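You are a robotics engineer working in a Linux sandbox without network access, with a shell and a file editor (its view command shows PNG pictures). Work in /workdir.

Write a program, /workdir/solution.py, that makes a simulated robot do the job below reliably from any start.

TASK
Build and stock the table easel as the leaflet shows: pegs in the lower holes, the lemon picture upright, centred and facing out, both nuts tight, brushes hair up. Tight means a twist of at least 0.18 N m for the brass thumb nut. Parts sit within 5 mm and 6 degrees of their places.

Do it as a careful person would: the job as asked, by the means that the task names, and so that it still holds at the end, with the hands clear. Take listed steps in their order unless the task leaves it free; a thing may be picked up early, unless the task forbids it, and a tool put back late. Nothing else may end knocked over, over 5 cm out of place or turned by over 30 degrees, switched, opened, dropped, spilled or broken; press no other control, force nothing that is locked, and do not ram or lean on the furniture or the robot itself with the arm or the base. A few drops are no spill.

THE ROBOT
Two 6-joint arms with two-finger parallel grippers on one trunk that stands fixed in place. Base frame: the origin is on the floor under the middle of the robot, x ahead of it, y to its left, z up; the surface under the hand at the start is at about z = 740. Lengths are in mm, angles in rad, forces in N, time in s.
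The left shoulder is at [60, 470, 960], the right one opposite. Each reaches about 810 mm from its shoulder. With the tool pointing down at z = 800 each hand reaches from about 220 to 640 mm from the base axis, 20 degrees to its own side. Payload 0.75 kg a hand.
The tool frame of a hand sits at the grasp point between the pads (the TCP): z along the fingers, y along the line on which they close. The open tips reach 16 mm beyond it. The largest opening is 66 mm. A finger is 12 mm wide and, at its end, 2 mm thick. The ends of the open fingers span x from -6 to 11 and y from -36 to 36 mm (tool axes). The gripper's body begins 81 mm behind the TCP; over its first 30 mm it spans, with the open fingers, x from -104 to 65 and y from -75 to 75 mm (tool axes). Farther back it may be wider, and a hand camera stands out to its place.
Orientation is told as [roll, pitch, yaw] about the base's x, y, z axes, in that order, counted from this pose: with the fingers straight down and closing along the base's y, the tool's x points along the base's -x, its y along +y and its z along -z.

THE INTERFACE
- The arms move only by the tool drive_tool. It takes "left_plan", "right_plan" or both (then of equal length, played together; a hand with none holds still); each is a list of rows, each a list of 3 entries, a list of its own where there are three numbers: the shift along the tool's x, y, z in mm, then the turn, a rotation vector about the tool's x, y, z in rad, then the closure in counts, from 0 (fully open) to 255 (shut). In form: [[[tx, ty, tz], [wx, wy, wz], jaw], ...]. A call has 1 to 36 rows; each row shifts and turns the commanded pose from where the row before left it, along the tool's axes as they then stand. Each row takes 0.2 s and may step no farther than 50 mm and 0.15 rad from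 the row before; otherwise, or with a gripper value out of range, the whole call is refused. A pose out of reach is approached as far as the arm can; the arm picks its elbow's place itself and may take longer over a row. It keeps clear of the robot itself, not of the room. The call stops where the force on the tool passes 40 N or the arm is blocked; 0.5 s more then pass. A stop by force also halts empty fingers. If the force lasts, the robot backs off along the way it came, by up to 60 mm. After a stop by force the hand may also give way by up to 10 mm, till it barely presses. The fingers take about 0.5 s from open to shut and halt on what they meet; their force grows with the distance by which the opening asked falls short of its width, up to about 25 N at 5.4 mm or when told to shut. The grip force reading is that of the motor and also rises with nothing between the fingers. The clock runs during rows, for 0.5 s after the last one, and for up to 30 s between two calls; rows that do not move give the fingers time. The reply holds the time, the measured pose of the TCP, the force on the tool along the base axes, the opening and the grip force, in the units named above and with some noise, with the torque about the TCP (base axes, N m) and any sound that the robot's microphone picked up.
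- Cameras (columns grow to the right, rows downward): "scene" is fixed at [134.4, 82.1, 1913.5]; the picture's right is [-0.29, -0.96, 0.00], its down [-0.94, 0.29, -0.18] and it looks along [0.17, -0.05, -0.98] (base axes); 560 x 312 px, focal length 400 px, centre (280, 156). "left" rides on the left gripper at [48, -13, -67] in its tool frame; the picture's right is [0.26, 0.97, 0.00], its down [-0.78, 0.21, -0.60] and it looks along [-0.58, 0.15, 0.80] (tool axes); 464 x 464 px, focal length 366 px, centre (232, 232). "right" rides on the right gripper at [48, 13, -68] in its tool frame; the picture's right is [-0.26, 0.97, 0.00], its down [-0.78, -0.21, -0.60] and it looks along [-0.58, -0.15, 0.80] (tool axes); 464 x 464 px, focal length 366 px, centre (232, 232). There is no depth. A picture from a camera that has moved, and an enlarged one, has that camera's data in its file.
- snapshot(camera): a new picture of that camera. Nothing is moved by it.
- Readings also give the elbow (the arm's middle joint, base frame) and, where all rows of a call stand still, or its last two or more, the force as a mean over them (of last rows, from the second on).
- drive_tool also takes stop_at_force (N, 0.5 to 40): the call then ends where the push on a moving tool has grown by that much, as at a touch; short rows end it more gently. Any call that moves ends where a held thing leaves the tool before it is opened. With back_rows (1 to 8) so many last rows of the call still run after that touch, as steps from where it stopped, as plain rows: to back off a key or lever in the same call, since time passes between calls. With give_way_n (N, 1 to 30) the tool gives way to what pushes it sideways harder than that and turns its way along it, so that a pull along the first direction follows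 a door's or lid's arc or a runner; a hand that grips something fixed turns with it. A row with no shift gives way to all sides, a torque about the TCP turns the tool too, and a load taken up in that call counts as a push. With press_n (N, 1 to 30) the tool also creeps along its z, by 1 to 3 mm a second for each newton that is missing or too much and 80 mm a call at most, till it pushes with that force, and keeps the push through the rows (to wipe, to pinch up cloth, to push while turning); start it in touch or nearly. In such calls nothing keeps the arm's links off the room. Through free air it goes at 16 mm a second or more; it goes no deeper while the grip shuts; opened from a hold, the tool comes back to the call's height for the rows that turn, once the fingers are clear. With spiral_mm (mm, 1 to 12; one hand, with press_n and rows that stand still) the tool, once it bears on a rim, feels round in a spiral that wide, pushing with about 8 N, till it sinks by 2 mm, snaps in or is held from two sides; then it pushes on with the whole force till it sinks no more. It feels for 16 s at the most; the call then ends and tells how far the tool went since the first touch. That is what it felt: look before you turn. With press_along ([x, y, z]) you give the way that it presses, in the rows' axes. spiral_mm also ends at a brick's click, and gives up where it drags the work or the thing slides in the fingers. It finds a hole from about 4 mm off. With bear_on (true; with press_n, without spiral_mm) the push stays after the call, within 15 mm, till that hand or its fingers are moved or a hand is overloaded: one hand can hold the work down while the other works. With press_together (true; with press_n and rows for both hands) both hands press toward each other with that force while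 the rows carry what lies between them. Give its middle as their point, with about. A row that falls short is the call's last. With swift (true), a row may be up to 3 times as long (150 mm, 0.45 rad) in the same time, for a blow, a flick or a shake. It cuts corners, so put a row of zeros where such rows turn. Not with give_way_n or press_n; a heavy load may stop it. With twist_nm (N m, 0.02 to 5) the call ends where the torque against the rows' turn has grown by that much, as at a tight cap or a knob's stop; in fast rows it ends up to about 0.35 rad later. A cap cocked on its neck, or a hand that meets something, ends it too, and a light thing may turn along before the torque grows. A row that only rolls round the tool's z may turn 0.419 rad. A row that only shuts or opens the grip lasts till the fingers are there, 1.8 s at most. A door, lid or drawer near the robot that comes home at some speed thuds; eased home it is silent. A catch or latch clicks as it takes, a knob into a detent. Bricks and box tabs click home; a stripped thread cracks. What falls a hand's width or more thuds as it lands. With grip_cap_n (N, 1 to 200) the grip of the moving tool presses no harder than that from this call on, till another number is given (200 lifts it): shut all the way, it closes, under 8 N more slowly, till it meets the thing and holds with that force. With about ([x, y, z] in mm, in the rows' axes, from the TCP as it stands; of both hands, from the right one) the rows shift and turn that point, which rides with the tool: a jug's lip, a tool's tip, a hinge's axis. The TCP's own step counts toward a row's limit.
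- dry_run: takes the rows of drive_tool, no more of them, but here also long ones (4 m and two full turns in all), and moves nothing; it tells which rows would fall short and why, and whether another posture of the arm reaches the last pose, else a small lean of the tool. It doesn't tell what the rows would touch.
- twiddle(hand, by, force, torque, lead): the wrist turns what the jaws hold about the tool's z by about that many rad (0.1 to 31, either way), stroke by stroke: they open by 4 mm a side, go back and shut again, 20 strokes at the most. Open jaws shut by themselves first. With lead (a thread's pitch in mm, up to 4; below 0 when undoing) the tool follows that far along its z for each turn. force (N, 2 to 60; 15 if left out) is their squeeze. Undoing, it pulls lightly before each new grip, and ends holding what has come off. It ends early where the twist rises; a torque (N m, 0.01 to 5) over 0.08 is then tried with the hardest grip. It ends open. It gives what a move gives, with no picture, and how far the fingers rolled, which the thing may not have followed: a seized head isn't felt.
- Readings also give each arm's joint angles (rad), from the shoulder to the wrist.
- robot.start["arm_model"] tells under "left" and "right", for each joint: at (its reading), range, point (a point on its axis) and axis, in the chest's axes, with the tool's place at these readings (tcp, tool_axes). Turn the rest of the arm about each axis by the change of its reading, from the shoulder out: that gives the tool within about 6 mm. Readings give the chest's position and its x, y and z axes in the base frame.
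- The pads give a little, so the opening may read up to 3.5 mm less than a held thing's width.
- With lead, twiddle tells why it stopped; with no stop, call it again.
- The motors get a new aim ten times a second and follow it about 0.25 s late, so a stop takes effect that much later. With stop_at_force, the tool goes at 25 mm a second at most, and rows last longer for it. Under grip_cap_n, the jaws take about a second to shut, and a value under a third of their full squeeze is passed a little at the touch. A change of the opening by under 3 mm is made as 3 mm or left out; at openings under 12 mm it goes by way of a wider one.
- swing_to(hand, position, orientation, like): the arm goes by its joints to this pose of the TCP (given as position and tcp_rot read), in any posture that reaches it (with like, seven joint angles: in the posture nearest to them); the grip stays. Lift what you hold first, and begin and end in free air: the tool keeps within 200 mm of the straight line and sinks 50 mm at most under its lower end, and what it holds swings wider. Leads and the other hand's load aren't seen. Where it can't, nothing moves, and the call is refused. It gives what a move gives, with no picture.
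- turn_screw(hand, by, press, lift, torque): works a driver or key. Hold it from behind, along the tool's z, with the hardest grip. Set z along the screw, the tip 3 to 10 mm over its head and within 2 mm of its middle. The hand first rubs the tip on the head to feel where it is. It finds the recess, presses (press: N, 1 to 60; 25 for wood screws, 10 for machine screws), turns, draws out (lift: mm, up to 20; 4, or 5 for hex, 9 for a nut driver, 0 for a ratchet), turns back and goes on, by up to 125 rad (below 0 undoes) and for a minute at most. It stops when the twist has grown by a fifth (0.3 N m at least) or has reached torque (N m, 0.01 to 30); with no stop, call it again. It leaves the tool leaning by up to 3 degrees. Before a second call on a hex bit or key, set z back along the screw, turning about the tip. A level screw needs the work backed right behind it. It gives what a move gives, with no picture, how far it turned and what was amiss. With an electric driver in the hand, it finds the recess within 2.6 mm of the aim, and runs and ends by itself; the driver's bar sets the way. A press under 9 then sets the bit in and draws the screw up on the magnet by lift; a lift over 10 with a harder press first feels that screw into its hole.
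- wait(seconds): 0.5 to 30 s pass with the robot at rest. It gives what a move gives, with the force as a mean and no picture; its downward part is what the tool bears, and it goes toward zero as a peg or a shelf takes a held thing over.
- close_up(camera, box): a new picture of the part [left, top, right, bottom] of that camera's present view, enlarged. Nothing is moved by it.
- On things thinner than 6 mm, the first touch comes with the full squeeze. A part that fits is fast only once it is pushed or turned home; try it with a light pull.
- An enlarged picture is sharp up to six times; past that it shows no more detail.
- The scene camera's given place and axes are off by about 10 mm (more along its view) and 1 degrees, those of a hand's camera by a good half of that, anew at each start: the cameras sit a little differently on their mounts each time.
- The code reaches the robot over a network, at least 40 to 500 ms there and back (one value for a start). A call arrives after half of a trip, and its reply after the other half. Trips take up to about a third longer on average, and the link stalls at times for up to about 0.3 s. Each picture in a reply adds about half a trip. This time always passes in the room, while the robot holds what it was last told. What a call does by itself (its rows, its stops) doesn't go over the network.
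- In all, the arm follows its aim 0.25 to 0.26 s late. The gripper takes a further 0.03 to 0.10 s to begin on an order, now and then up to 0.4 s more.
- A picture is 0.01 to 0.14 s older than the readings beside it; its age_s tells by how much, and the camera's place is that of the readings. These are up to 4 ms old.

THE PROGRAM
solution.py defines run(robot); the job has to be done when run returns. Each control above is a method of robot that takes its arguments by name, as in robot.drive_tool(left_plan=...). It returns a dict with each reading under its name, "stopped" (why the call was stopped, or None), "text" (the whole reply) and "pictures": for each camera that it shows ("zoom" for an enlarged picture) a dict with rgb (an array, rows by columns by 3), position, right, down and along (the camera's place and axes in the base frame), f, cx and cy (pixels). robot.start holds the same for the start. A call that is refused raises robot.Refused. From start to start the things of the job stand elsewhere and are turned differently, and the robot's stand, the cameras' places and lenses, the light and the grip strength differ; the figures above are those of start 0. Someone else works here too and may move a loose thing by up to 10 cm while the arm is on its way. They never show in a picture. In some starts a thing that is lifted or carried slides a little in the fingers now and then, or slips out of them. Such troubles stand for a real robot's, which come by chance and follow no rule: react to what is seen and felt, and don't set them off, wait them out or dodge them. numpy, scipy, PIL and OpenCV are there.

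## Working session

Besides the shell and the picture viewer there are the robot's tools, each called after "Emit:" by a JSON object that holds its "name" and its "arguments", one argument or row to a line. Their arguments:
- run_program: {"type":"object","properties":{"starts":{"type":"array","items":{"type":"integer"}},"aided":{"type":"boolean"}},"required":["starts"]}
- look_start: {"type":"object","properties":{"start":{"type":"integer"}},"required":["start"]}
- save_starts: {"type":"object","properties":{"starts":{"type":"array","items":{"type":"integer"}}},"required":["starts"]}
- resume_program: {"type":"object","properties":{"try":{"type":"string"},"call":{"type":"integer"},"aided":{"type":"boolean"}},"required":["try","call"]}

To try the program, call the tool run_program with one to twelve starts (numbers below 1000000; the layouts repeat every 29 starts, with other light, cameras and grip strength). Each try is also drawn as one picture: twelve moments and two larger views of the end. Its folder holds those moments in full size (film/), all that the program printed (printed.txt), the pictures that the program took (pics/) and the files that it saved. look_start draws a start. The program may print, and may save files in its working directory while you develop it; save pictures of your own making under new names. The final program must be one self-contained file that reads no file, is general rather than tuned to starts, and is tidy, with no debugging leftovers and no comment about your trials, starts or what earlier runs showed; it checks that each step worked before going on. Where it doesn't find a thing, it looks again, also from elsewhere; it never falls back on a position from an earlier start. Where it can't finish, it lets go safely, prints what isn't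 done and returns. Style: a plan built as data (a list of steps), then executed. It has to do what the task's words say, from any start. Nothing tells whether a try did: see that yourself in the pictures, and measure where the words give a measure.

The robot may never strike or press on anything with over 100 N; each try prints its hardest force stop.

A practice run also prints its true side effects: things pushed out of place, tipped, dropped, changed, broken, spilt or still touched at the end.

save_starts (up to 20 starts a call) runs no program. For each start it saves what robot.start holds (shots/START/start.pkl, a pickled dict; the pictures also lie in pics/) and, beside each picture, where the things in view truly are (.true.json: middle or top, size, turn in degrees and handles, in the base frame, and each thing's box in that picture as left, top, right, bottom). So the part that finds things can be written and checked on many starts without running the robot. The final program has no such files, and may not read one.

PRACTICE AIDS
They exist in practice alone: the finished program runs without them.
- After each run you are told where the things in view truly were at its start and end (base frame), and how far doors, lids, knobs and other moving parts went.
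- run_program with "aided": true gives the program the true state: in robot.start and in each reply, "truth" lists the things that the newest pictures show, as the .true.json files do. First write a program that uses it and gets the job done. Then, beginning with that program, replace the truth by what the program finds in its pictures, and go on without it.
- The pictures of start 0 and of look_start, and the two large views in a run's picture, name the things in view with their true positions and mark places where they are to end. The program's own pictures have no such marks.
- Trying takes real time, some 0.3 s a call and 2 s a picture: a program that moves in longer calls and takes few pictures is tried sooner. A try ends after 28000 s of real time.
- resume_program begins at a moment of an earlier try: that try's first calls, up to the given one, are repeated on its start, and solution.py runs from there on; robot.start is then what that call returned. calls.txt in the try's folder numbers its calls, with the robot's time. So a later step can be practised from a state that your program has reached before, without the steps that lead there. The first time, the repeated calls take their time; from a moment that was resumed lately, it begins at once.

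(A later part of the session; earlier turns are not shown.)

View /workdir/v/a.png

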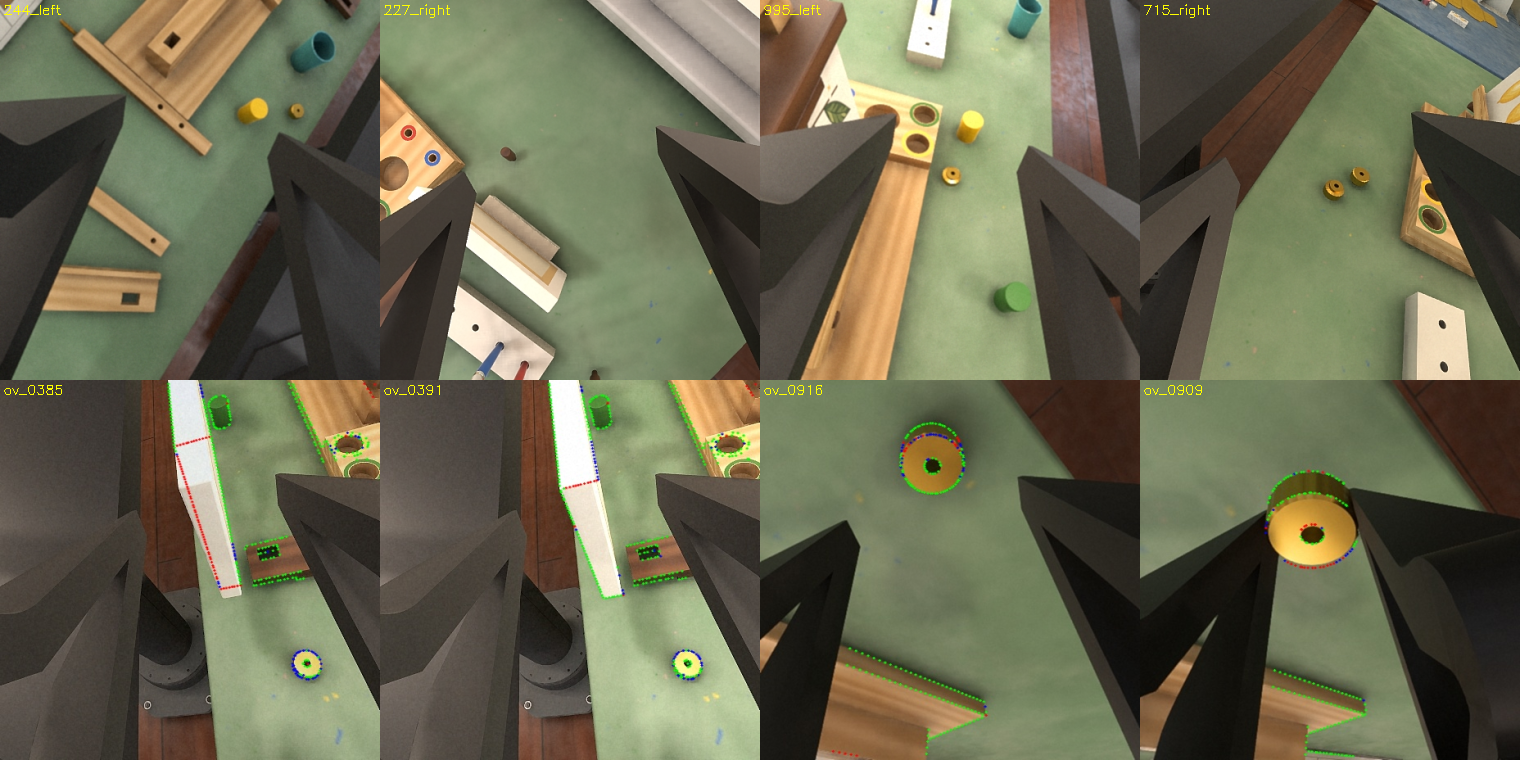

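```bash
cd /workdir; ls; wc -l src/*.py; cat dev.py; cat build.py
```

```text
__pycache__
build.py
caldata.pkl
caldata2.pkl
calfit.py
calfit2.py
calfit3.py
calposes.pkl
ck
dev.py
dev_loop.py
ed.py
errfit.py
fake.py
fingfit.py
fric.py
g2.py
geo18.pkl
geo_fit.pkl
geofit.py
getcal.py
gfit.py
gfit2.py
gfit3.py
harness.py
kin.py
lg.sh
lib.py
mock.py
mont.py
offs.pkl
old_dev.py
old_z_dev.py
ov.py
parts.py
pics
replay.py
rp.py
runs
rv.py
shots
snap
solution.py
src
src_bak1
src_bak2
start0
t1.py
t_cal.py
t_canvas.py
t_find.py
t_goal.py
t_mem.py
t_peg.py
t_plan.py
t_r.py
t_route.py
t_tn.py
t_tr.py
th.py
truth.py
v
vis.py
   167 src/a_geometry.py
   197 src/b_shapes.py
   214 src/c_vision.py
   143 src/d_belief.py
   182 src/e_arm.py
   238 src/f_world.py
   312 src/g_find.py
   274 src/h_grasp.py
   329 src/i_skills.py
   215 src/j_nuts.py
   188 src/k_plan.py
  2459 total
from harness import *
def tr(t):
    c=[x for x in S.get('truth') or [] if t.found and x['name']==KIND[t.kind] and norm(np.array(x['centre'])-t.middle)<40]
    return [(x['centre'],x['yaw']) for x in c]
def run(robot):
    w,tag,f=begin(robot)
    try:
        try:
            if tag is None:survey(w)
            S['rec']=[];note(w)
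            if not getattr(w,'roomy',0):make_room(w);w.roomy=1;note(w)
            if os.path.exists('/workdir/hook.py'):exec(open('/workdir/hook.py').read())
            for k,step in enumerate(PLAN):
                if k<len(w.done):continue
                note('STEP',step.thing,step.skill.__name__)
                carry_out(w,step)
                note('truth',tr(w[step.thing]),tr(w['canvas']),tr(w['base']));note(w)
            for step in inspect(w):print('ASTRAY',step.thing)
            note('FINISHED')
        except Trouble as e:
            note('GAVE UP',e);print('GAVE UP',e)
        let_go(w)
    except Exception as e:
        note(traceback.format_exc());print('CRASH',repr(e))
    save_rec();note('END wall %.0f cpu %.0f'%(time.time()-S['t0'],time.process_time()))
import glob,sys,re
def text(dev=True):
    s=''.join(open(f).read() for f in sorted(glob.glob('/workdir/src/[a-y]_*.py')))
    if dev:return s+'\n\ndef note(*a):\n    pass\n'
    return ''.join(l for l in s.splitlines(True) if not re.match(r'\s*note\(',l) and not l.rstrip().endswith('# note'))
if __name__=='__main__':
    open('/workdir/lib.py','w').write(text())
    if sys.argv[1:]==['dev']:open('/workdir/solution.py','w').write("import sys\nsys.path.insert(0,'/workdir')\nfrom dev import run\n")
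    if sys.argv[1:]==['final']:open('/workdir/solution.py','w').write(text(False))
```

```bash
cd /workdir; cat src/k_plan.py
```

```text
# ---------------------------------------------------------------- the plan

BOTH, FLAT, RAIL_TOP = tuple(POSTS), np.eye(4), POST_LENGTH + 13.1
PEG_PLACES = {name: shift(11, y, PEG_HOLE) @ turn(Y, -np.pi / 2) for name, y in POSTS.items()}
WELL_PLACES = {colour: shift(*at, PLATE_Z + 1) for colour, at in WELLS.items()}
PLAN = [
    Step('upright 1', Fitting, EASEL, shift(0, -70, 0), SOCKET_DEPTH + 15, SOCKET_DEPTH, 0.9),
    Step('upright 2', Fitting, EASEL, shift(0, 70, 0), SOCKET_DEPTH + 15, SOCKET_DEPTH, 0.9),
    Step('peg 1', Fitting, EASEL, PEG_PLACES['upright 1'], 35, 18, 0.9, BOTH[:1], out=(-1, 0, 0)),
    Step('peg 2', Fitting, EASEL, PEG_PLACES['upright 2'], 35, 18, 0.9, BOTH[1:], out=(-1, 0, 0)),
    Step('ledge', Fitting, EASEL, shift(0, 0, 62.3), STUD_TOP - 50, POST_LENGTH - 62.3, 1.3, BOTH),
    Step('canvas', Fitting, EASEL, shift(-15.5, 0, 76.5), 25, 7, 1.8, BOTH, out=(-0.25, 0, 1), slant=0.14),
    Step('clamp', Fitting, EASEL, shift(0, 0, 198), STUD_TOP - 186, POST_LENGTH - 206, 1.3, BOTH),
    Step('rail', Fitting, EASEL, shift(0, 0, POST_LENGTH), 38, STUD_TOP - POST_LENGTH, 0.9, BOTH),
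    Step('nut 1', Threading, EASEL, shift(0, -70, RAIL_TOP), 27, 12.2, 0.6, BOTH[:1], stroke=0.7),
    Step('nut 1', Tightening, EASEL, shift(0, -70, RAIL_TOP), 27, 12.2, 0.6, BOTH[:1]),
    Step('nut 2', Threading, EASEL, shift(0, 70, RAIL_TOP), 27, 12.2, 0.6, BOTH[1:], stroke=0.7),
    Step('nut 2', Tightening, EASEL, shift(0, 70, RAIL_TOP), 27, 12.2, 0.6, BOTH[1:]),
    Step('canvas', Centring, EASEL, shift(-15.5, 0, 76.5), 25, 7, 1.8, BOTH),
    Step('green pot', Fitting, FLAT, WELL_PLACES['green'], 34, 19, 0.9),
    Step('yellow pot', Fitting, FLAT, WELL_PLACES['yellow'], 34, 19, 0.9),
    Step('cup', Fitting, FLAT, WELL_PLACES['teal'], 34, 19, 1.5),
    Step('red brush', Fitting, FLAT, WELL_PLACES['red'], 34, 19, 1.5, lean=16),
    Step('blue brush', Fitting, FLAT, WELL_PLACES['blue'], 34, 19, 1.5, lean=16)]
FITTINGS = [step for step in PLAN if issubclass(step.skill, Fitting)]
TWINS = {'upright 1': 'upright 2', 'peg 1': 'peg 2', 'nut 1': 'nut 2'}
MIDDLE = (-150, 150)


def imagined(world, moves=()):
    """A copy of the world in which some things have been moved."""
    dream = copy.deepcopy(world, {id(world.robot): world.robot})
    for name, T in moves:
        dream.relocate(dream[name], T)
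    return dream


def rehearse(dream, last=None):
    """Goes through the plan in an imagined world; gives the steps whose things cannot be fetched."""
    blocked = []
    for step in FITTINGS[:last]:
        if step.thing not in dream.done:
            if plan_fetch(dream, dream[step.thing], step.target(dream)).cost == np.inf:
                blocked.append(step.thing)
            dream.relocate(dream[step.thing], step.home(dream))
    return blocked


def deal_twins(world):
    """Gives like things to those of their places that are reached more easily."""
    dream = imagined(world)
    for step, following in zip(FITTINGS, FITTINGS[1:]):
        if TWINS.get(step.thing) == following.thing and step.thing not in world.done:
            costs = np.array([[min(plan_fetch(dream, dream[one.thing], other.target(dream)).cost, 50)
                               for other in (step, following)] for one in (step, following)])
            note('twins', step.thing, costs.ravel())
            if costs.trace() > costs[::-1].trace() + 0.5:
                for each in (world, dream):
                    each.swap(step.thing, following.thing)
        if step.thing not in world.done:
            dream.relocate(dream[step.thing], step.home(dream))


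def unblocking(world, blocked, name):
    """A carry, of the named thing or of the canvas, after which fewer things are blocked."""
    order = [step.thing for step in FITTINGS]
    for thing, ys in ((world[name], MIDDLE), (world['canvas'], (-800, world['base'].T[1, 3] - 330))):
        last = max(order.index(name), order.index(thing.name)) + 1
        for carry in plan_moves(world, thing, ys)[:5]:
            if set(rehearse(imagined(world, [(thing.name, carry.target.T)]), last)) <= set(blocked) - {name}:
                return thing, carry
    return None


def make_room(world):
    """Moves what would be out of reach, or in the way, when the easel stands."""
    blocked = rehearse(imagined(world))
    note('blocked', blocked)
    for name in list(blocked):
        found = unblocking(world, blocked, name)
        if found:
            bring(*found)
            blocked.remove(name)
    deal_twins(world)


def bring(thing, carry):
    take(thing, carry)
    set_down(carry.arm, carry.target)


def fetch(world, step):
    """Gets a thing into a hand that can take it to its place."""
    thing = world[step.thing]
    for _ in range(7):
        if not thing.found:
            sweep(world, [thing], thing.last_seen)
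        arm, target = world.holder_of(thing), step.target(world)
        if arm and reach_as_held(arm, target).station(0).cost < np.inf:
            return arm
        carry = plan_fetch(world, thing, target)
        if carry.target is target:
            take(thing, carry)
        elif carry.cost < np.inf:
            bring(thing, carry)
        elif arm:
            put_aside(arm)
        else:
            for carry in plan_moves(world, thing, MIDDLE)[:1]:
                bring(thing, carry)
        note(world)
    raise Trouble(f'the {thing.name} could not be got hold of')


def put_aside(arm):
    places = [on_table(T) for T in free_places(arm.world, arm.load, 40, (-500, 500))]
    set_down(arm, min(places, key=lambda place: reach_as_held(arm, place, 12).station(0).cost))


def recover(world):
    """Notes what a hand has lost, and opens the empty hands."""
    for arm in world.arms:
        if arm.load:
            arm.send([arm.sent] * 3)
        if arm.load and arm.width < 3:
            print(f'the {arm.load.name} has slipped out of the hand')
            arm.load.lose()
            arm.load = None
        if not arm.load and arm.width < 10:
            arm.open(40)


def carry_out(world, step):
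    for _ in range(6):
        try:
            step.skill(world, step).run()
            world.done.append(step.thing)
            return
        except (Trouble, world.robot.Refused) as trouble:
            print(f'{step.thing}: {trouble}')
            note('TROUBLE', trouble)
            recover(world)
    raise Trouble(f'the {step.thing} could not be put in its place')


def inspect(world):
    """Looks at the easel from several sides; gives the steps whose things are not seen in their places."""
    base, seen = world['base'], set()
    things = [base] + [world[step.thing] for step in FITTINGS]
    for side in (1, 1, -1, -1, -1, 1, -1, 1):
        if len(seen) < len(things):
            unseen = next(thing for thing in things if thing not in seen)
            arm = nearer_arm(world, side * Y)
            postures = viewpoints(arm, (unseen.middle + world['canvas'].middle) / 2, (300, 460), (0.4, 1.4), 4000)
            if reach_any(arm, postures):
                for thing in things:
                    thing.loosen(0.3)
                seen.update(thing for thing, shown in world.look(arm.camera, things).items() if shown)
                note('unseen', [thing.name for thing in things if thing not in seen])
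    return [step for step in FITTINGS if not step.sits(world, 5)]


def let_go(world):
    """Puts down what a hand still holds, and takes both hands away."""
    for arm in sorted(world.arms, key=lambda arm: arm.load is None):
        try:
            if arm.load:
                put_aside(arm)
            park(arm)
        except (Trouble, world.robot.Refused) as trouble:
            print(trouble)
            withdraw(arm, WIDEST) if arm.load else None


def run(robot):
    world = World(robot)
    try:
        survey(world)
        make_room(world)
        for step in PLAN:
            carry_out(world, step)
        for step in inspect(world):
            print(f'Not done: the {step.thing} has left its place')
    except (Trouble, robot.Refused) as trouble:
        print(f'{trouble}. Not done:', ', '.join(dict.fromkeys(step.thing for step in PLAN[len(world.done):])))
    let_go(world)
```

```bash
cd /workdir; cat src/h_grasp.py
```

```text
# ---------------------------------------------------------------- choosing grasps

@dataclass
class Grasps:
    """Tool poses in a thing's frame, with the width that each takes and a cost."""
    T: np.ndarray
    width: np.ndarray
    cost: np.ndarray

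    def __add__(self, more):
        return Grasps(*(np.concatenate(pair) for pair in zip(vars(self).values(), vars(more).values())))


def pinches(closing, width, spots, ahead=-Z, angles=range(0, 360, 10)):
    """Grasps that close along an axis at some points, given with costs, and come from a fan of directions."""
    tools, costs = [], []
    for (point, cost), angle, sign in itertools.product(spots, angles, (1, -1)):
        along = move(turn(closing, np.radians(angle)), ahead)
        axes = np.c_[np.cross(sign * closing, along), sign * closing, along]
        tools.append(pose(axes, point - axes @ PAD))
        costs.append(cost)
    return Grasps(np.array(tools), np.full(len(costs), float(width)), np.array(costs, float))


def lengthwise(x, z, farthest, weight):
    return [((x, y, z), weight * abs(y) / 50) for y in np.linspace(-farthest, farthest, 13)]


POST_SPOTS = [((0, 0, z), abs(z - 120) / 50) for z in range(90, 220, 20)]
GRASPS = {
    'upright': pinches(Y, 22, POST_SPOTS) + pinches(X, 14, POST_SPOTS),
    'ledge': pinches(X, 52, lengthwise(-10, 7, 96, 2)),
    'clamp': pinches(X, 49, lengthwise(-8.5, 13, 84, 2)),
    'rail': pinches(X, 24, lengthwise(0, 7, 54, 1.5)) + pinches(Z, 14, lengthwise(0, 7, 54, 1.5), X),
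    'canvas': pinches(X, 16, [((0, y, 114), abs(y) / 50) for y in range(-75, 76, 15)]
                      + [((0, y, z), 2) for y in (-78, 78) for z in (55, 70, 85, 100)]),
    'peg': pinches(Y, 14, [((0, 0, 34), 0)], angles=range(0, 121, 6)),
    'nut': pinches(Y, 25.5, [((0, 0, 13), 0)], angles=range(0, 91, 6)),
    'cup': pinches(Y, 49.5, [((0, 0, 43), 0)], angles=range(0, 81, 10)),
    **{f'{colour} pot': pinches(Y, 31.5, [((0, 0, 32), 0)], angles=range(0, 81, 10)) for colour in ('yellow', 'green')},
    **{f'{colour} brush': pinches(Y, 11, [((0, 0, 80), 0), ((0, 0, 55), 1.5), ((0, 0, 112), 1.5)], angles=range(20, 121, 10)) for colour in ('red', 'blue')}}
HOVER, RETREAT = 70.0, 50.0
LEANS = np.array([0, 0.15, 0.25, 0.35, 0.43, 0.5])
HANDED_OVER = ('canvas', 'ledge', 'clamp', 'rail', 'red brush', 'blue brush')


def backed(tool, distance):
    return tool @ shift(0, 0, -distance)


def tipped(lean):
    """A canvas that is too far for an upright hand is pulled forward by its top, so that its holder tips."""
    return turn_about((-30, 0, -HOLDER_FLOOR), Y, -lean)


def forked(lean):
    """How the open hand is set against a grasp to reach over the top of a canvas that it is going to tip."""
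    return turn_about((8, 0, 130), Y, -1.6 * lean) @ shift(-20 * (lean > 0), 0, 0)


def hand_at(arm, tool, opening):
    """An arm's links at a tool pose and backed off from there."""
    return [part for back in (0, RETREAT) for part in arm.placed(inverse(arm.side, backed(tool, back)), opening)]


@dataclass
class Target:
    """Where a thing is to go, the straight way by which it comes in, seen from there, what will be beside
    it, and how far it is to be turned clockwise there."""
    T: np.ndarray
    out: np.ndarray
    distance: float
    beside: tuple = ()
    kind: str = 'fitted'
    stroke: float = 0.0


def on_table(T):
    return Target(T, Z, 35.0, kind='table')


def aloft(T, beside=()):
    return Target(T, Z, 0.0, beside, 'aloft')


@dataclass
class Station:
    """Where a tool takes or leaves a thing, how wide it opens there, and how far it tips the thing."""
    cost: float
    tool: np.ndarray = None
    opening: float = 0.0
    lean: float = 0.0


def cheapest(choices):
    return min(choices, key=lambda choice: choice.cost)


class Reach:
    """How well an arm can hold a thing at a target by each grasp. The costs are lower bounds until worked out."""

    def __init__(self, arm, thing, target, wanted=None, turns=24, grasps=None, leans=(0,)):
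        self.arm, self.thing, self.target, self.grasps = arm, thing, target, grasps or GRASPS[thing.kind]
        self.which = np.flatnonzero(np.ones(len(self.grasps.T)) if wanted is None else wanted)
        self.tools = target.T @ symmetries(thing.shape, turns).repeat(len(leans), 0) @ self.grasps.T[self.which, None]
        self.leans, self.stations = np.resize(leans, self.tools.shape[1]), {}
        self.strain = np.square(self.leans / 0.35) + self.lift_off_table()
        forks, tips = (target.T @ np.array([way(lean) for lean in self.leans]) @ inv(target.T) for way in (forked, tipped))
        shares = np.linspace(0, 1, 4 + int(target.distance / 50))
        self.postures = inverse(arm.side, np.stack(
            [backed(forks @ self.tools, share * (RETREAT if target.kind == 'fitted' else HOVER)) for share in (1, 0.6, 0.25, 0)]
            + [tips @ shift(share * target.distance * target.out) @ self.tools for share in shares]
            + [target.T @ turn(Z, -angle) @ inv(target.T) @ self.tools for angle in np.arange(target.stroke, 0, -0.2)[::-1]], 2))
        room = slack(self.postures).min(-1)
        fine = (room > 0.02) & (np.abs(np.diff(self.postures, axis=-2)).max((-1, -2)) < 0.7)
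        self.strain += np.where(fine, 3 * np.square(np.maximum(1 - room / 0.35, 0)), np.inf)
        self.strain += (0.2 if thing.kind in KEPT_UPRIGHT else 0.03) * np.nan_to_num(self.postures[..., 4, 5]) ** 2
        self.costs, some = np.full(len(self.grasps.T), np.inf), self.strain.min(1) < np.inf
        self.which, self.tools, self.postures, self.strain = (a[some] for a in (self.which, self.tools, self.postures, self.strain))
        self.costs[self.which] = self.strain.min(1)

    def lift_off_table(self):
        """Raises the tools where the fingers would touch the table; gives the cost of that."""
        lowest = (self.tools[..., 2, :3:2] @ np.vstack([FINGER_TIP, FINGER_ROOT])[:, ::2].T).min(-1) + self.tools[..., 2, 3]
        rise = np.maximum(TABLE_Z + 2 - lowest, 0)
        self.tools[..., 2, 3] += rise
        level = (np.abs(self.tools[..., 2, 1]) < 0.2) & (self.tools[..., 2, 2] < 0.3)
        return np.where((rise < 6.5) & (level | (self.target.kind != 'table')), np.square(rise / 4), np.inf)

    def station(self, g):
        """The best station for a grasp, with the opening that leaves most room."""
        if g not in self.stations:
            tried = self.tried(g, np.searchsorted(self.which, g)) if g in self.which else ()
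            self.stations[g] = cheapest([Station(np.inf), *tried])
            self.costs[g] = self.stations[g].cost
        return self.stations[g]

    def tried(self, g, row):
        obstacles = self.arm.world.placed([self.thing]) + [(PLATFORM, np.eye(4)), *self.target.beside]
        width, some, best = self.grasps.width[g], np.flatnonzero(self.strain[row] < np.inf), np.inf

        def room(postures, opening, *more):
            return arm_clearance(self.arm, postures, obstacles + list(more), opening, floor=TABLE_Z - 5)

        def cost(least):
            return np.where(least > 1, np.square(np.maximum(7 - least, 0)) / 8, np.inf)

        rooms = room(self.postures[row, some, 4], width) if len(some) else np.zeros(0)
        bounds = self.strain[row, some] + cost(rooms)
        for k in np.argsort(bounds)[:16]:
            if bounds[k] >= best - 0.2:
                break
            postures, lean = self.postures[row, some[k]], self.leans[some[k]]
            laden = room(postures[4:], width).min()
            openings = np.unique(np.minimum(width + np.array([WIDEST] if lean else [7, 12, 18, 28]), WIDEST))
            previous = np.inf
            for opening in openings if laden > 1 else ():
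                least = min(laden, room(postures[:4], opening, (self.thing.shape, self.target.T)).min())
                total = self.strain[row, some[k]] + cost(least) + (openings[-1] - opening) / 50
                if total >= previous:
                    break
                yield Station(total, self.tools[row, some[k]], opening, lean)
                best, previous = min(best, total), total


@dataclass
class Carry:
    """One arm's way of taking a thing to a target."""
    cost: float
    arm: Arm = None
    width: float = 0.0
    pick: Station = None
    drop: Station = None
    target: Target = None


def link(start, end, liking=0.0):
    """The best carry between two reaches of an arm."""
    best, own = Carry(np.inf), start.grasps.cost + liking
    for _ in range(1500):
        g = (own + start.costs + end.costs).argmin()
        if own[g] + start.costs[g] + end.costs[g] >= best.cost - 0.2:
            break
        if g not in end.stations:
            end.station(g)
        elif g not in start.stations:
            start.station(g)
        if g in start.stations and g in end.stations:
            best = cheapest([best, Carry(own[g] + start.costs[g] + end.costs[g], start.arm, start.grasps.width[g],
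                                         start.station(g), end.station(g), end.target)])
    return best


def free_places(world, thing, count, ys, height=0.0):
    """Random places within some bounds of y, well clear of everything, on the table or about that high above it."""
    rest = Template(thing.shape, X if thing.kind == 'upright' else Z)
    places = []
    for _ in range(count // 2):
        poses = np.array([rest.pose(spot) for spot in world.random.uniform((250, ys[0], -np.pi), (620, ys[1], np.pi), (80, 3))])
        poses[:, 2, 3] += height * world.random.uniform(0.6, 1.4, len(poses))
        skins = SKINS[thing.kind] @ poses[:, :3, :3].transpose(0, 2, 1) + poses[:, None, :3, 3]
        room = clearance(skins, np.zeros(skins.shape[1]), world.placed([thing]), 0, 70)
        inside = ((skins[..., :2] > world.table[0] + 25) & (skins[..., :2] < world.table[1] - 25)).all((1, 2))
        spots = move(inv(world['base'].T), poses[:, :3, 3]) - (0, 50, 0)
        places += list(poses[inside & ((spots[:, 0] < 0) | (np.abs(spots[:, 1]) > 260)) & (room > (60 if height else 24))])
        if len(places) >= count:
            break
    return places[:count]


def pickers(world, thing):
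    """The reaches for a thing where it is: in a hand, on the table or on the easel."""
    giver = world.holder_of(thing)
    if giver:
        return [Reach(world.other(giver), thing, aloft(thing.T, hand_at(giver, giver.T, giver.width + 20)))]
    place = on_table(thing.T) if thing.parent is None else Target(thing.T, Z, 0.0)
    leans = LEANS if world['holder'].parent is thing else (0,)
    return [Reach(arm, thing, place, turns=72, leans=leans) for arm in world.arms]


def relay(starts, ends, by_air):
    """The whole cost and the first carry of the best way found by a place on the table or by the other hand."""
    thing, world, options = starts[0].thing, starts[0].arm.world, []
    for T in free_places(world, thing, 80 if thing.shape.symmetry else 30, (-250, 250 if by_air else 600), 150 * by_air):
        place = aloft(T) if by_air else on_table(T)
        drops, picks = ([Reach(each.arm, thing, place, each.costs < np.inf, 12) for each in some] for some in (starts, ends))
        options += [(start, drop, pick, end) for start, drop in zip(starts, drops) for pick, end in zip(picks, ends)
                    if not by_air or start.arm is not end.arm]
    total, best, own = np.inf, None, GRASPS[thing.kind].cost
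    for _ in range(40):
        bounds = [(own + a.costs + b.costs).min() + (own + c.costs + d.costs).min() for a, b, c, d in options]
        if min(bounds, default=np.inf) >= total - 0.5:
            break
        start, drop, pick, end = options.pop(np.argmin(bounds))
        first = link(start, drop, by_air * world.random.uniform(-0.02, 0.02) * start.grasps.T[:, 1, 3])
        if first.cost < np.inf:
            if by_air:
                pick.target = aloft(drop.target.T, hand_at(first.arm, first.drop.tool, first.width + 20))
            cost = first.cost + link(pick, end).cost
            total, best = (cost, first) if cost < total else (total, best)
    return total, best


def plan_fetch(world, thing, target):
    """The first carry that brings a thing toward a target: straight there, to the table or to the other hand."""
    starts, ends = pickers(world, thing), [Reach(arm, thing, target) for arm in world.arms]
    best = cheapest(link(start, end) for start in starts for end in ends if start.arm is end.arm)
    total = best.cost
    for by_air, detour in ((False, 4.0), (True, 6.0)):
        if total > detour + 1.5 and (thing.kind in HANDED_OVER if by_air else thing.kind != 'canvas'):
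            cost, first = relay(starts, ends, by_air)
            total, best = (cost + detour, first) if cost + detour < total else (total, best)
    return replace(best, cost=total)


def plan_moves(world, thing, ys):
    """Carries of a thing to free places on the table, the best first."""
    carries = [link(start, Reach(start.arm, thing, on_table(T), start.costs < np.inf, 12))
               for start, T in itertools.product(pickers(world, thing), free_places(world, thing, 30, ys))]
    return sorted((carry for carry in carries if carry.cost < np.inf), key=lambda carry: carry.cost)


def reach_as_held(arm, target, turns=24):
    return Reach(arm, arm.load, target, turns=turns, grasps=Grasps(inv(arm.load.local)[None], np.array([arm.width]), np.zeros(1)))


def station_for(arm, target):
    """The best way to bring what a hand holds to a target."""
    station = reach_as_held(arm, target).station(0)
    if station.cost == np.inf:
        raise Trouble(f'the {arm.load.name} cannot be brought there as it is held')
    return station
```

```bash
cd /workdir; cat src/i_skills.py
```

```text
# ---------------------------------------------------------------- taking things and leaving them

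GRIPS = {'peg': 20, 'cup': 10, 'yellow pot': 15, 'green pot': 15, 'red brush': 15, 'blue brush': 15}


def raised(T, height):
    return shift(0, 0, height) @ T


def travel_to(arm, tool):
    q = inverse(arm.side, tool)
    if slack(q) < -0.05:
        raise Trouble(f'the {arm.name} arm does not reach there')
    travel(arm, q)


def hold(arm, thing, grasp):
    """Lets a thing ride on the tool, centred and squared up by the fingers."""
    step, pad = gap(arm.T, thing.T @ grasp) * (1, 0, 1, 0, 1, 0), arm.T @ shift(PAD)
    thing.put(nudge(arm.T, step) @ inv(grasp), [2, 1.5, 2, 0.03, 0.05, 0.03], arm.joints, pad)
    arm.load, thing.handled = thing, True
    thing.play = thing.covariance([4, 0.5, 4, 0.03, 0.1, 0.03], pad)


def see_load(arm):
    """Measures how a thing sits in the hand."""
    for share in (2, 3, 0):
        seen = arm.world.look(arm.camera, [arm.load])[arm.load]
        note('held', seen, arm.load.quality, arm.width, gap(inv(arm.load.local), arm.grasp) * (1, 1, 1, 57, 57, 57))
        if seen is not False:
            break
        arm.load.loosen(share)


def withdraw(arm, opening):
    arm.load = None
    arm.open(opening)
    arm.go(backed(arm.T, RETREAT), 20)


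def take(thing, carry):
    """Grasps a thing, from where it rests or from the other hand, and lifts it."""
    arm, world, pick, planned = carry.arm, carry.arm.world, carry.pick, thing.T
    giver, grasp, lying = world.holder_of(thing), inv(planned) @ pick.tool, thing.parent is None
    approach = forked(pick.lean) @ grasp
    note('take', thing.name, arm.name, carry.cost, 'lean', pick.lean, 'open', pick.opening, 'pad', move(grasp, PAD), 'along', grasp[:3, 2], carry.target.kind)
    arm.grasp = grasp  # note
    if not giver:
        park(world.other(arm))
    arm.open(pick.opening)
    travel_to(arm, backed(planned @ approach, HOVER))
    seen = scan(arm).get(thing)
    note('hover', seen, thing.quality, thing.found and gap(planned, thing.T))
    if not seen or np.abs(thing.T @ approach - planned @ approach).max() > 15:
        raise Trouble(f'the {thing.name} is not where it was')
    arm.go(backed(thing.T @ approach, 25), 20)
    seen = world.look(arm.camera, [thing])
    note('near', seen[thing], thing.quality, gap(planned, thing.T))
    if seen[thing] is False and thing.quality < 0.35:
        arm.go(backed(arm.T, HOVER - 25), 20)
        raise Trouble(f'the {thing.name} is not where it was')
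    arm.settle(thing.T @ approach, -6 * arm.T[:3, 2])
    note('at', gap(arm.T, thing.T @ approach))
    if pick.lean:
        arm.go(thing.T @ tipped(pick.lean) @ grasp, 4)
        arm.shut(6)
    arm.shut(GRIPS.get(thing.kind, 200))
    note('shut', arm.width, carry.width, gap(arm.T, thing.T @ tipped(pick.lean) @ grasp))
    if not -5 < arm.width - carry.width < 2.5:
        withdraw(arm, pick.opening)
        raise Trouble(f'the {thing.name} was not grasped well')
    world.relocate(thing, thing.T @ tipped(pick.lean))
    hold(arm, thing, grasp)
    if giver:
        withdraw(giver, giver.width + 20)
    elif lying:
        arm.go(shift(35 * (thing.T[:3, 2] if pick.lean else Z)) @ arm.T, 10)
    see_load(arm)


def set_down(arm, target):
    """Brings what a hand holds to a place on the table, or holds it out for the other hand."""
    world, thing, station = arm.world, arm.load, station_for(arm, target)
    park(world.other(arm))
    if target.kind == 'aloft':
        travel_to(arm, station.tool)
        see_load(arm)
        return
    spot = station.tool @ thing.local
    spot = raised(spot, TABLE_Z - move(spot, thing.shape.points)[:, 2].min())
    travel_to(arm, raised(station.tool, 30))
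    scan(arm)
    arm.settle(raised(spot, 4) @ inv(thing.local), 6 * Z)
    arm.go(raised(spot, -1.5) @ inv(thing.local), 2, touching=True)
    note('down', gap(thing.T, spot))
    spot[:2, 3] = thing.T[:2, 3]
    thing.put(spot, [2, 2, 0.2, 0.003, 0.003, 0.03])
    thing.play = None
    withdraw(arm, station.opening)
    seen = scan(arm)
    note('left', seen.get(thing), thing.quality, thing.found and gap(thing.T, spot))


# ---------------------------------------------------------------- fitting things in

@dataclass
class Step:
    """A thing, the skill that fits it, and its place in a frame on the base. It is free at clear mm out of its
    place, meets the base or the posts at entry mm, and may then be off sideways by the leeway. It is brought
    in leaning forward by the slant and then turned by the stroke, and may end up askew by lean degrees."""
    thing: str
    skill: type
    frame: np.ndarray
    place: np.ndarray
    clear: float
    entry: float
    leeway: float
    posts: tuple = ()
    out: tuple = (0, 0, 1)
    slant: float = 0.0
    stroke: float = 0.0
    lean: float = 5.5

    def way(self, world):
        return (world['base'].T @ self.frame)[:3, :3] @ unit(self.out)

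    def on_posts(self, world, lift):
        """Where the posts pass the thing when it is that far out: as they should stand, and as they do."""
        height = min(self.place[2, 3] + lift * self.out[2], STUD_TOP)
        return (np.array([move(world['base'].T @ EASEL, (0, POSTS[name], height)) for name in self.posts]),
                np.array([move(world[name].T, height * Z) for name in self.posts]))

    def aim(self, world, lift=0.0, drawn=0.7):
        """The thing's pose on its way in. The posts have play, and a thing that slides on them draws them upright."""
        T = shift(lift * self.way(world)) @ world['base'].T @ self.frame @ self.place @ turn(Y, -self.slant)
        if not self.posts:
            return T
        ideal, actual = self.on_posts(world, lift)
        actual += (ideal - actual) * np.clip((self.entry - 20 - lift) / 30, 0, drawn)
        if len(self.posts) > 1:
            twist = swing(ideal[1] - ideal[0], actual[1] - actual[0])
        else:
            twist = swing((world['base'].T @ EASEL)[:3, 2], world[self.posts[0]].T[:3, 2])
        return shift(actual.mean(0)) @ twist @ shift(-ideal.mean(0)) @ T

    def lift(self, world):
        """How far the thing is out of its place, along its way in."""
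        return (world[self.thing].T[:3, 3] - self.aim(world)[:3, 3]) @ self.way(world)

    def home(self, world):
        return self.aim(world) @ turn(Y, self.slant)

    def mouths(self, world, lift):
        """The things that it goes into or onto, each with the point where it meets them."""
        if not self.posts:
            return {world['base']: self.aim(world, max(lift, self.entry))[:3, 3]}
        return dict(zip([world[name] for name in self.posts], self.on_posts(world, lift)[1]))

    def target(self, world):
        return Target(self.aim(world), self.way(world), self.clear, stroke=self.stroke)

    def sits(self, world, within=4.5):
        """Whether the thing is in its place."""
        thing = world[self.thing]
        homes = self.aim(world, drawn=0) @ turn(Y, self.slant) @ symmetries(thing.shape, 180)
        lean = np.degrees(Rotation.from_matrix((inv(thing.T) @ homes)[:, :3, :3]).magnitude().min())
        note('astray', thing.name, (thing.T[:3, 3] - homes[0, :3, 3]) @ (world['base'].T @ self.frame)[:3, :3], lean)
        return norm(thing.T[:3, 3] - homes[0, :3, 3]) < within and lean < self.lean


def foresee(observer, q, thing, mouths):
    """How well a thing's place against some mouths would be known after a look from a posture."""
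    world, belief, joints = observer.world, observer.world.belief, observer.joints
    before = belief.state()
    joints.moved(q - joints.errors[0])
    for each in [thing, *mouths]:
        line = outline(world.lenses[observer.name], observer.camera.T, each.shape, each.T, world.backdrop([each]), 100)
        if line and len(line.slopes) > 25:
            information = line.slopes.T @ line.weights(np.ones(len(line.slopes))) @ line.slopes
            belief.P = belief.narrowed(relative(each, observer.camera), information)
    slopes = np.vstack([(adjoint(shift(-point)) @ (thing.slopes() - host.slopes()))[:3] for host, point in mouths.items()])
    variance = np.sum(slopes @ belief.P * slopes) / len(mouths)
    belief.restore(before)
    return np.sqrt(variance)


def post_observer(observer, thing, mouths, beside=()):
    """Takes a camera to where it sees most of a thing at some mouths and is not in the way."""
    if observer.width < 50 and arm_clearance(observer, observer.q[None], observer.world.obstacles(observer), WIDEST)[0] > 5:
        observer.open(WIDEST)
    postures = viewpoints(observer, np.mean(list(mouths.values()), 0), (160, 400), (0.2, 1.6), 8000)[:200]
    postures = postures[arm_clearance(observer, postures, observer.world.obstacles(observer) + list(beside)) > 20][:30]
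    doubts = [foresee(observer, q, thing, mouths) for q in postures]
    note('views', len(postures), np.sort(doubts)[:4])
    if not reach_any(observer, postures[np.argsort(doubts)], 15):
        raise Trouble(f'the {thing.name} cannot be watched')


class Fitting:
    """One hand brings a thing into its place while the other hand's camera watches."""

    def __init__(self, world, step):
        self.world, self.step, self.thing, self.arm = world, step, world[step.thing], fetch(world, step)
        self.observer, target = world.other(self.arm), step.target(world)
        station = station_for(self.arm, target)
        self.opening, self.spin = station.opening, inv(target.T) @ station.tool @ self.thing.local
        self.things = [self.thing, *step.mouths(self.world, 0)] + [self.world['base']] * bool(step.posts)

    def tool(self, lift):
        return self.step.aim(self.world, lift) @ self.spin @ inv(self.thing.local)

    @property
    def lift(self):
        return self.step.lift(self.world)

    def miss(self):
        """How far the thing is off its way in, sideways at the mouths and in its turn."""
        error = self.step.aim(self.world, self.lift) @ self.spin @ inv(self.thing.T)
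        points = np.array(list(self.step.mouths(self.world, self.lift).values()))
        tilt = norm(Rotation.from_matrix(error[:3, :3]).as_rotvec())
        return max(norm(move(error, points) - points).max(), tilt * 20)

    def room_needed(self):
        return [part for lift in np.linspace(0, self.step.clear, 5) for part in hand_at(self.arm, self.tool(lift), WIDEST)]

    def post_observer(self):
        post_observer(self.observer, self.thing, self.step.mouths(self.world, self.lift), self.room_needed())

    def watch(self, wide=False):
        """Measures the thing and what it goes onto with both cameras. True if the observer saw the thing."""
        world, camera = self.world, self.observer.camera
        mouths = self.step.mouths(world, max(self.lift, 0)).values()
        pictures = [world.picture(camera)] if wide else []
        pictures += [world.picture(camera, point + box(*[(-28, 28)] * 3)) for point in mouths]
        seen = world.study(pictures + [world.picture(self.arm.camera)], self.things[::-1])
        note('watch lift %.1f miss %.2f' % (self.lift, self.miss()), self.report(), [each.quality for each in self.things], ''.join({True: '+', False: 'x', None: '-'}[s] for s in seen[self.thing]))
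        return any(seen[self.thing][:-1])

    def report(self):  # note
        return gap(self.step.aim(self.world, self.lift), self.thing.T @ inv(self.spin)) * (1, 1, 1, 57, 57, 57)  # note

    def watch_anew(self):
        for _ in range(3):
            self.post_observer()
            if self.watch(wide=True):
                return True
            self.thing.loosen()
        return False

    def align(self):
        """Brings the thing just short of the mouths."""
        for _ in range(4):
            self.arm.run_up(self.tool(self.step.entry + 2.5), 7 * self.step.way(self.world))
            if self.miss() < self.step.leeway:
                break
        note('  align', _ + 1, self.lift, self.miss())

    def push(self, lift, pace=4.0):
        self.arm.go(self.tool(lift), pace, touching=True)
        note('push', lift, self.lift, self.arm.excess() * 1000)
        for each in self.things:
            each.loosen(1 if each.name in self.step.posts else 0.2)

    def bear_on(self):
        self.push(self.step.entry - 5.5, 2)

    def enter(self):
        """Tries the thing against the mouths until it goes in a little."""
        for attempt in range(9):
            self.align()
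            if (attempt % 3 == 2 or not self.watch()) and not self.watch_anew():
                break
            if self.miss() > self.step.leeway:
                self.align()
            self.bear_on()
            if self.lift < self.step.entry - 3:
                self.watch()
                if self.lift < self.step.entry - 2.5:
                    return True
        return False

    def sink(self):
        """Moves the thing along its way in, piece by piece. False if it gets stuck."""
        stalls, piece = 0, 14
        while self.lift > 1.2 and stalls < (3 if self.lift > 2.2 else 1):
            before = self.lift
            self.push(max(before - piece, -2))
            if not self.watch(wide=True):
                self.watch_anew()
            stalls, piece = (stalls + 1, 7) if self.lift > before - 1 else (0, 28)
        return self.lift < 3

    def begin(self):
        """Brings the thing before its place, unless it is on its way in already."""
        if self.miss() > 5 or self.lift > self.step.clear:
            park(self.observer)
            travel_to(self.arm, self.tool(self.step.clear))
            self.thing.loosen(0.3)
            self.world.look(self.arm.camera, self.things)
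        if not self.watch_anew():
            raise Trouble(f'the {self.thing.name} is not seen in the hand')

    def rest(self):
        thing, slant = self.thing, self.step.slant
        thing.put(thing.T @ turn(Y, slant), doubt(1, 0.015), self.world['base'])
        thing.play = thing.covariance([0.3, 0.3, 0.1, 0.008, 0.008 + slant / 3, 0.015], shift(move(thing.T, 18 * Z)))
        if self.step.posts:
            thing.play += thing.covariance([0, 0, 0, 0.006, 0.008, 0], self.world['base'].T @ EASEL @ shift(18 * Z))

    def leave(self):
        self.rest()
        withdraw(self.arm, self.opening)
        if not self.watch(wide=True) and not self.watch_anew():
            self.thing.lose()
            raise Trouble(f'the {self.thing.name} is not seen in its place')

    def check(self):
        if not self.step.sits(self.world, 4.5 + 2.5 * (self.thing.kind == 'canvas')):
            raise Trouble(f'the {self.thing.name} does not sit in its place')

    def run(self):
        self.begin()
        if not ((self.lift < self.step.entry - 3 or self.enter()) and self.sink()):
            self.arm.go(self.tool(self.step.clear), 6, touching=True)
            raise Trouble(f'the {self.thing.name} does not go in')
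        self.leave()
        self.check()
```

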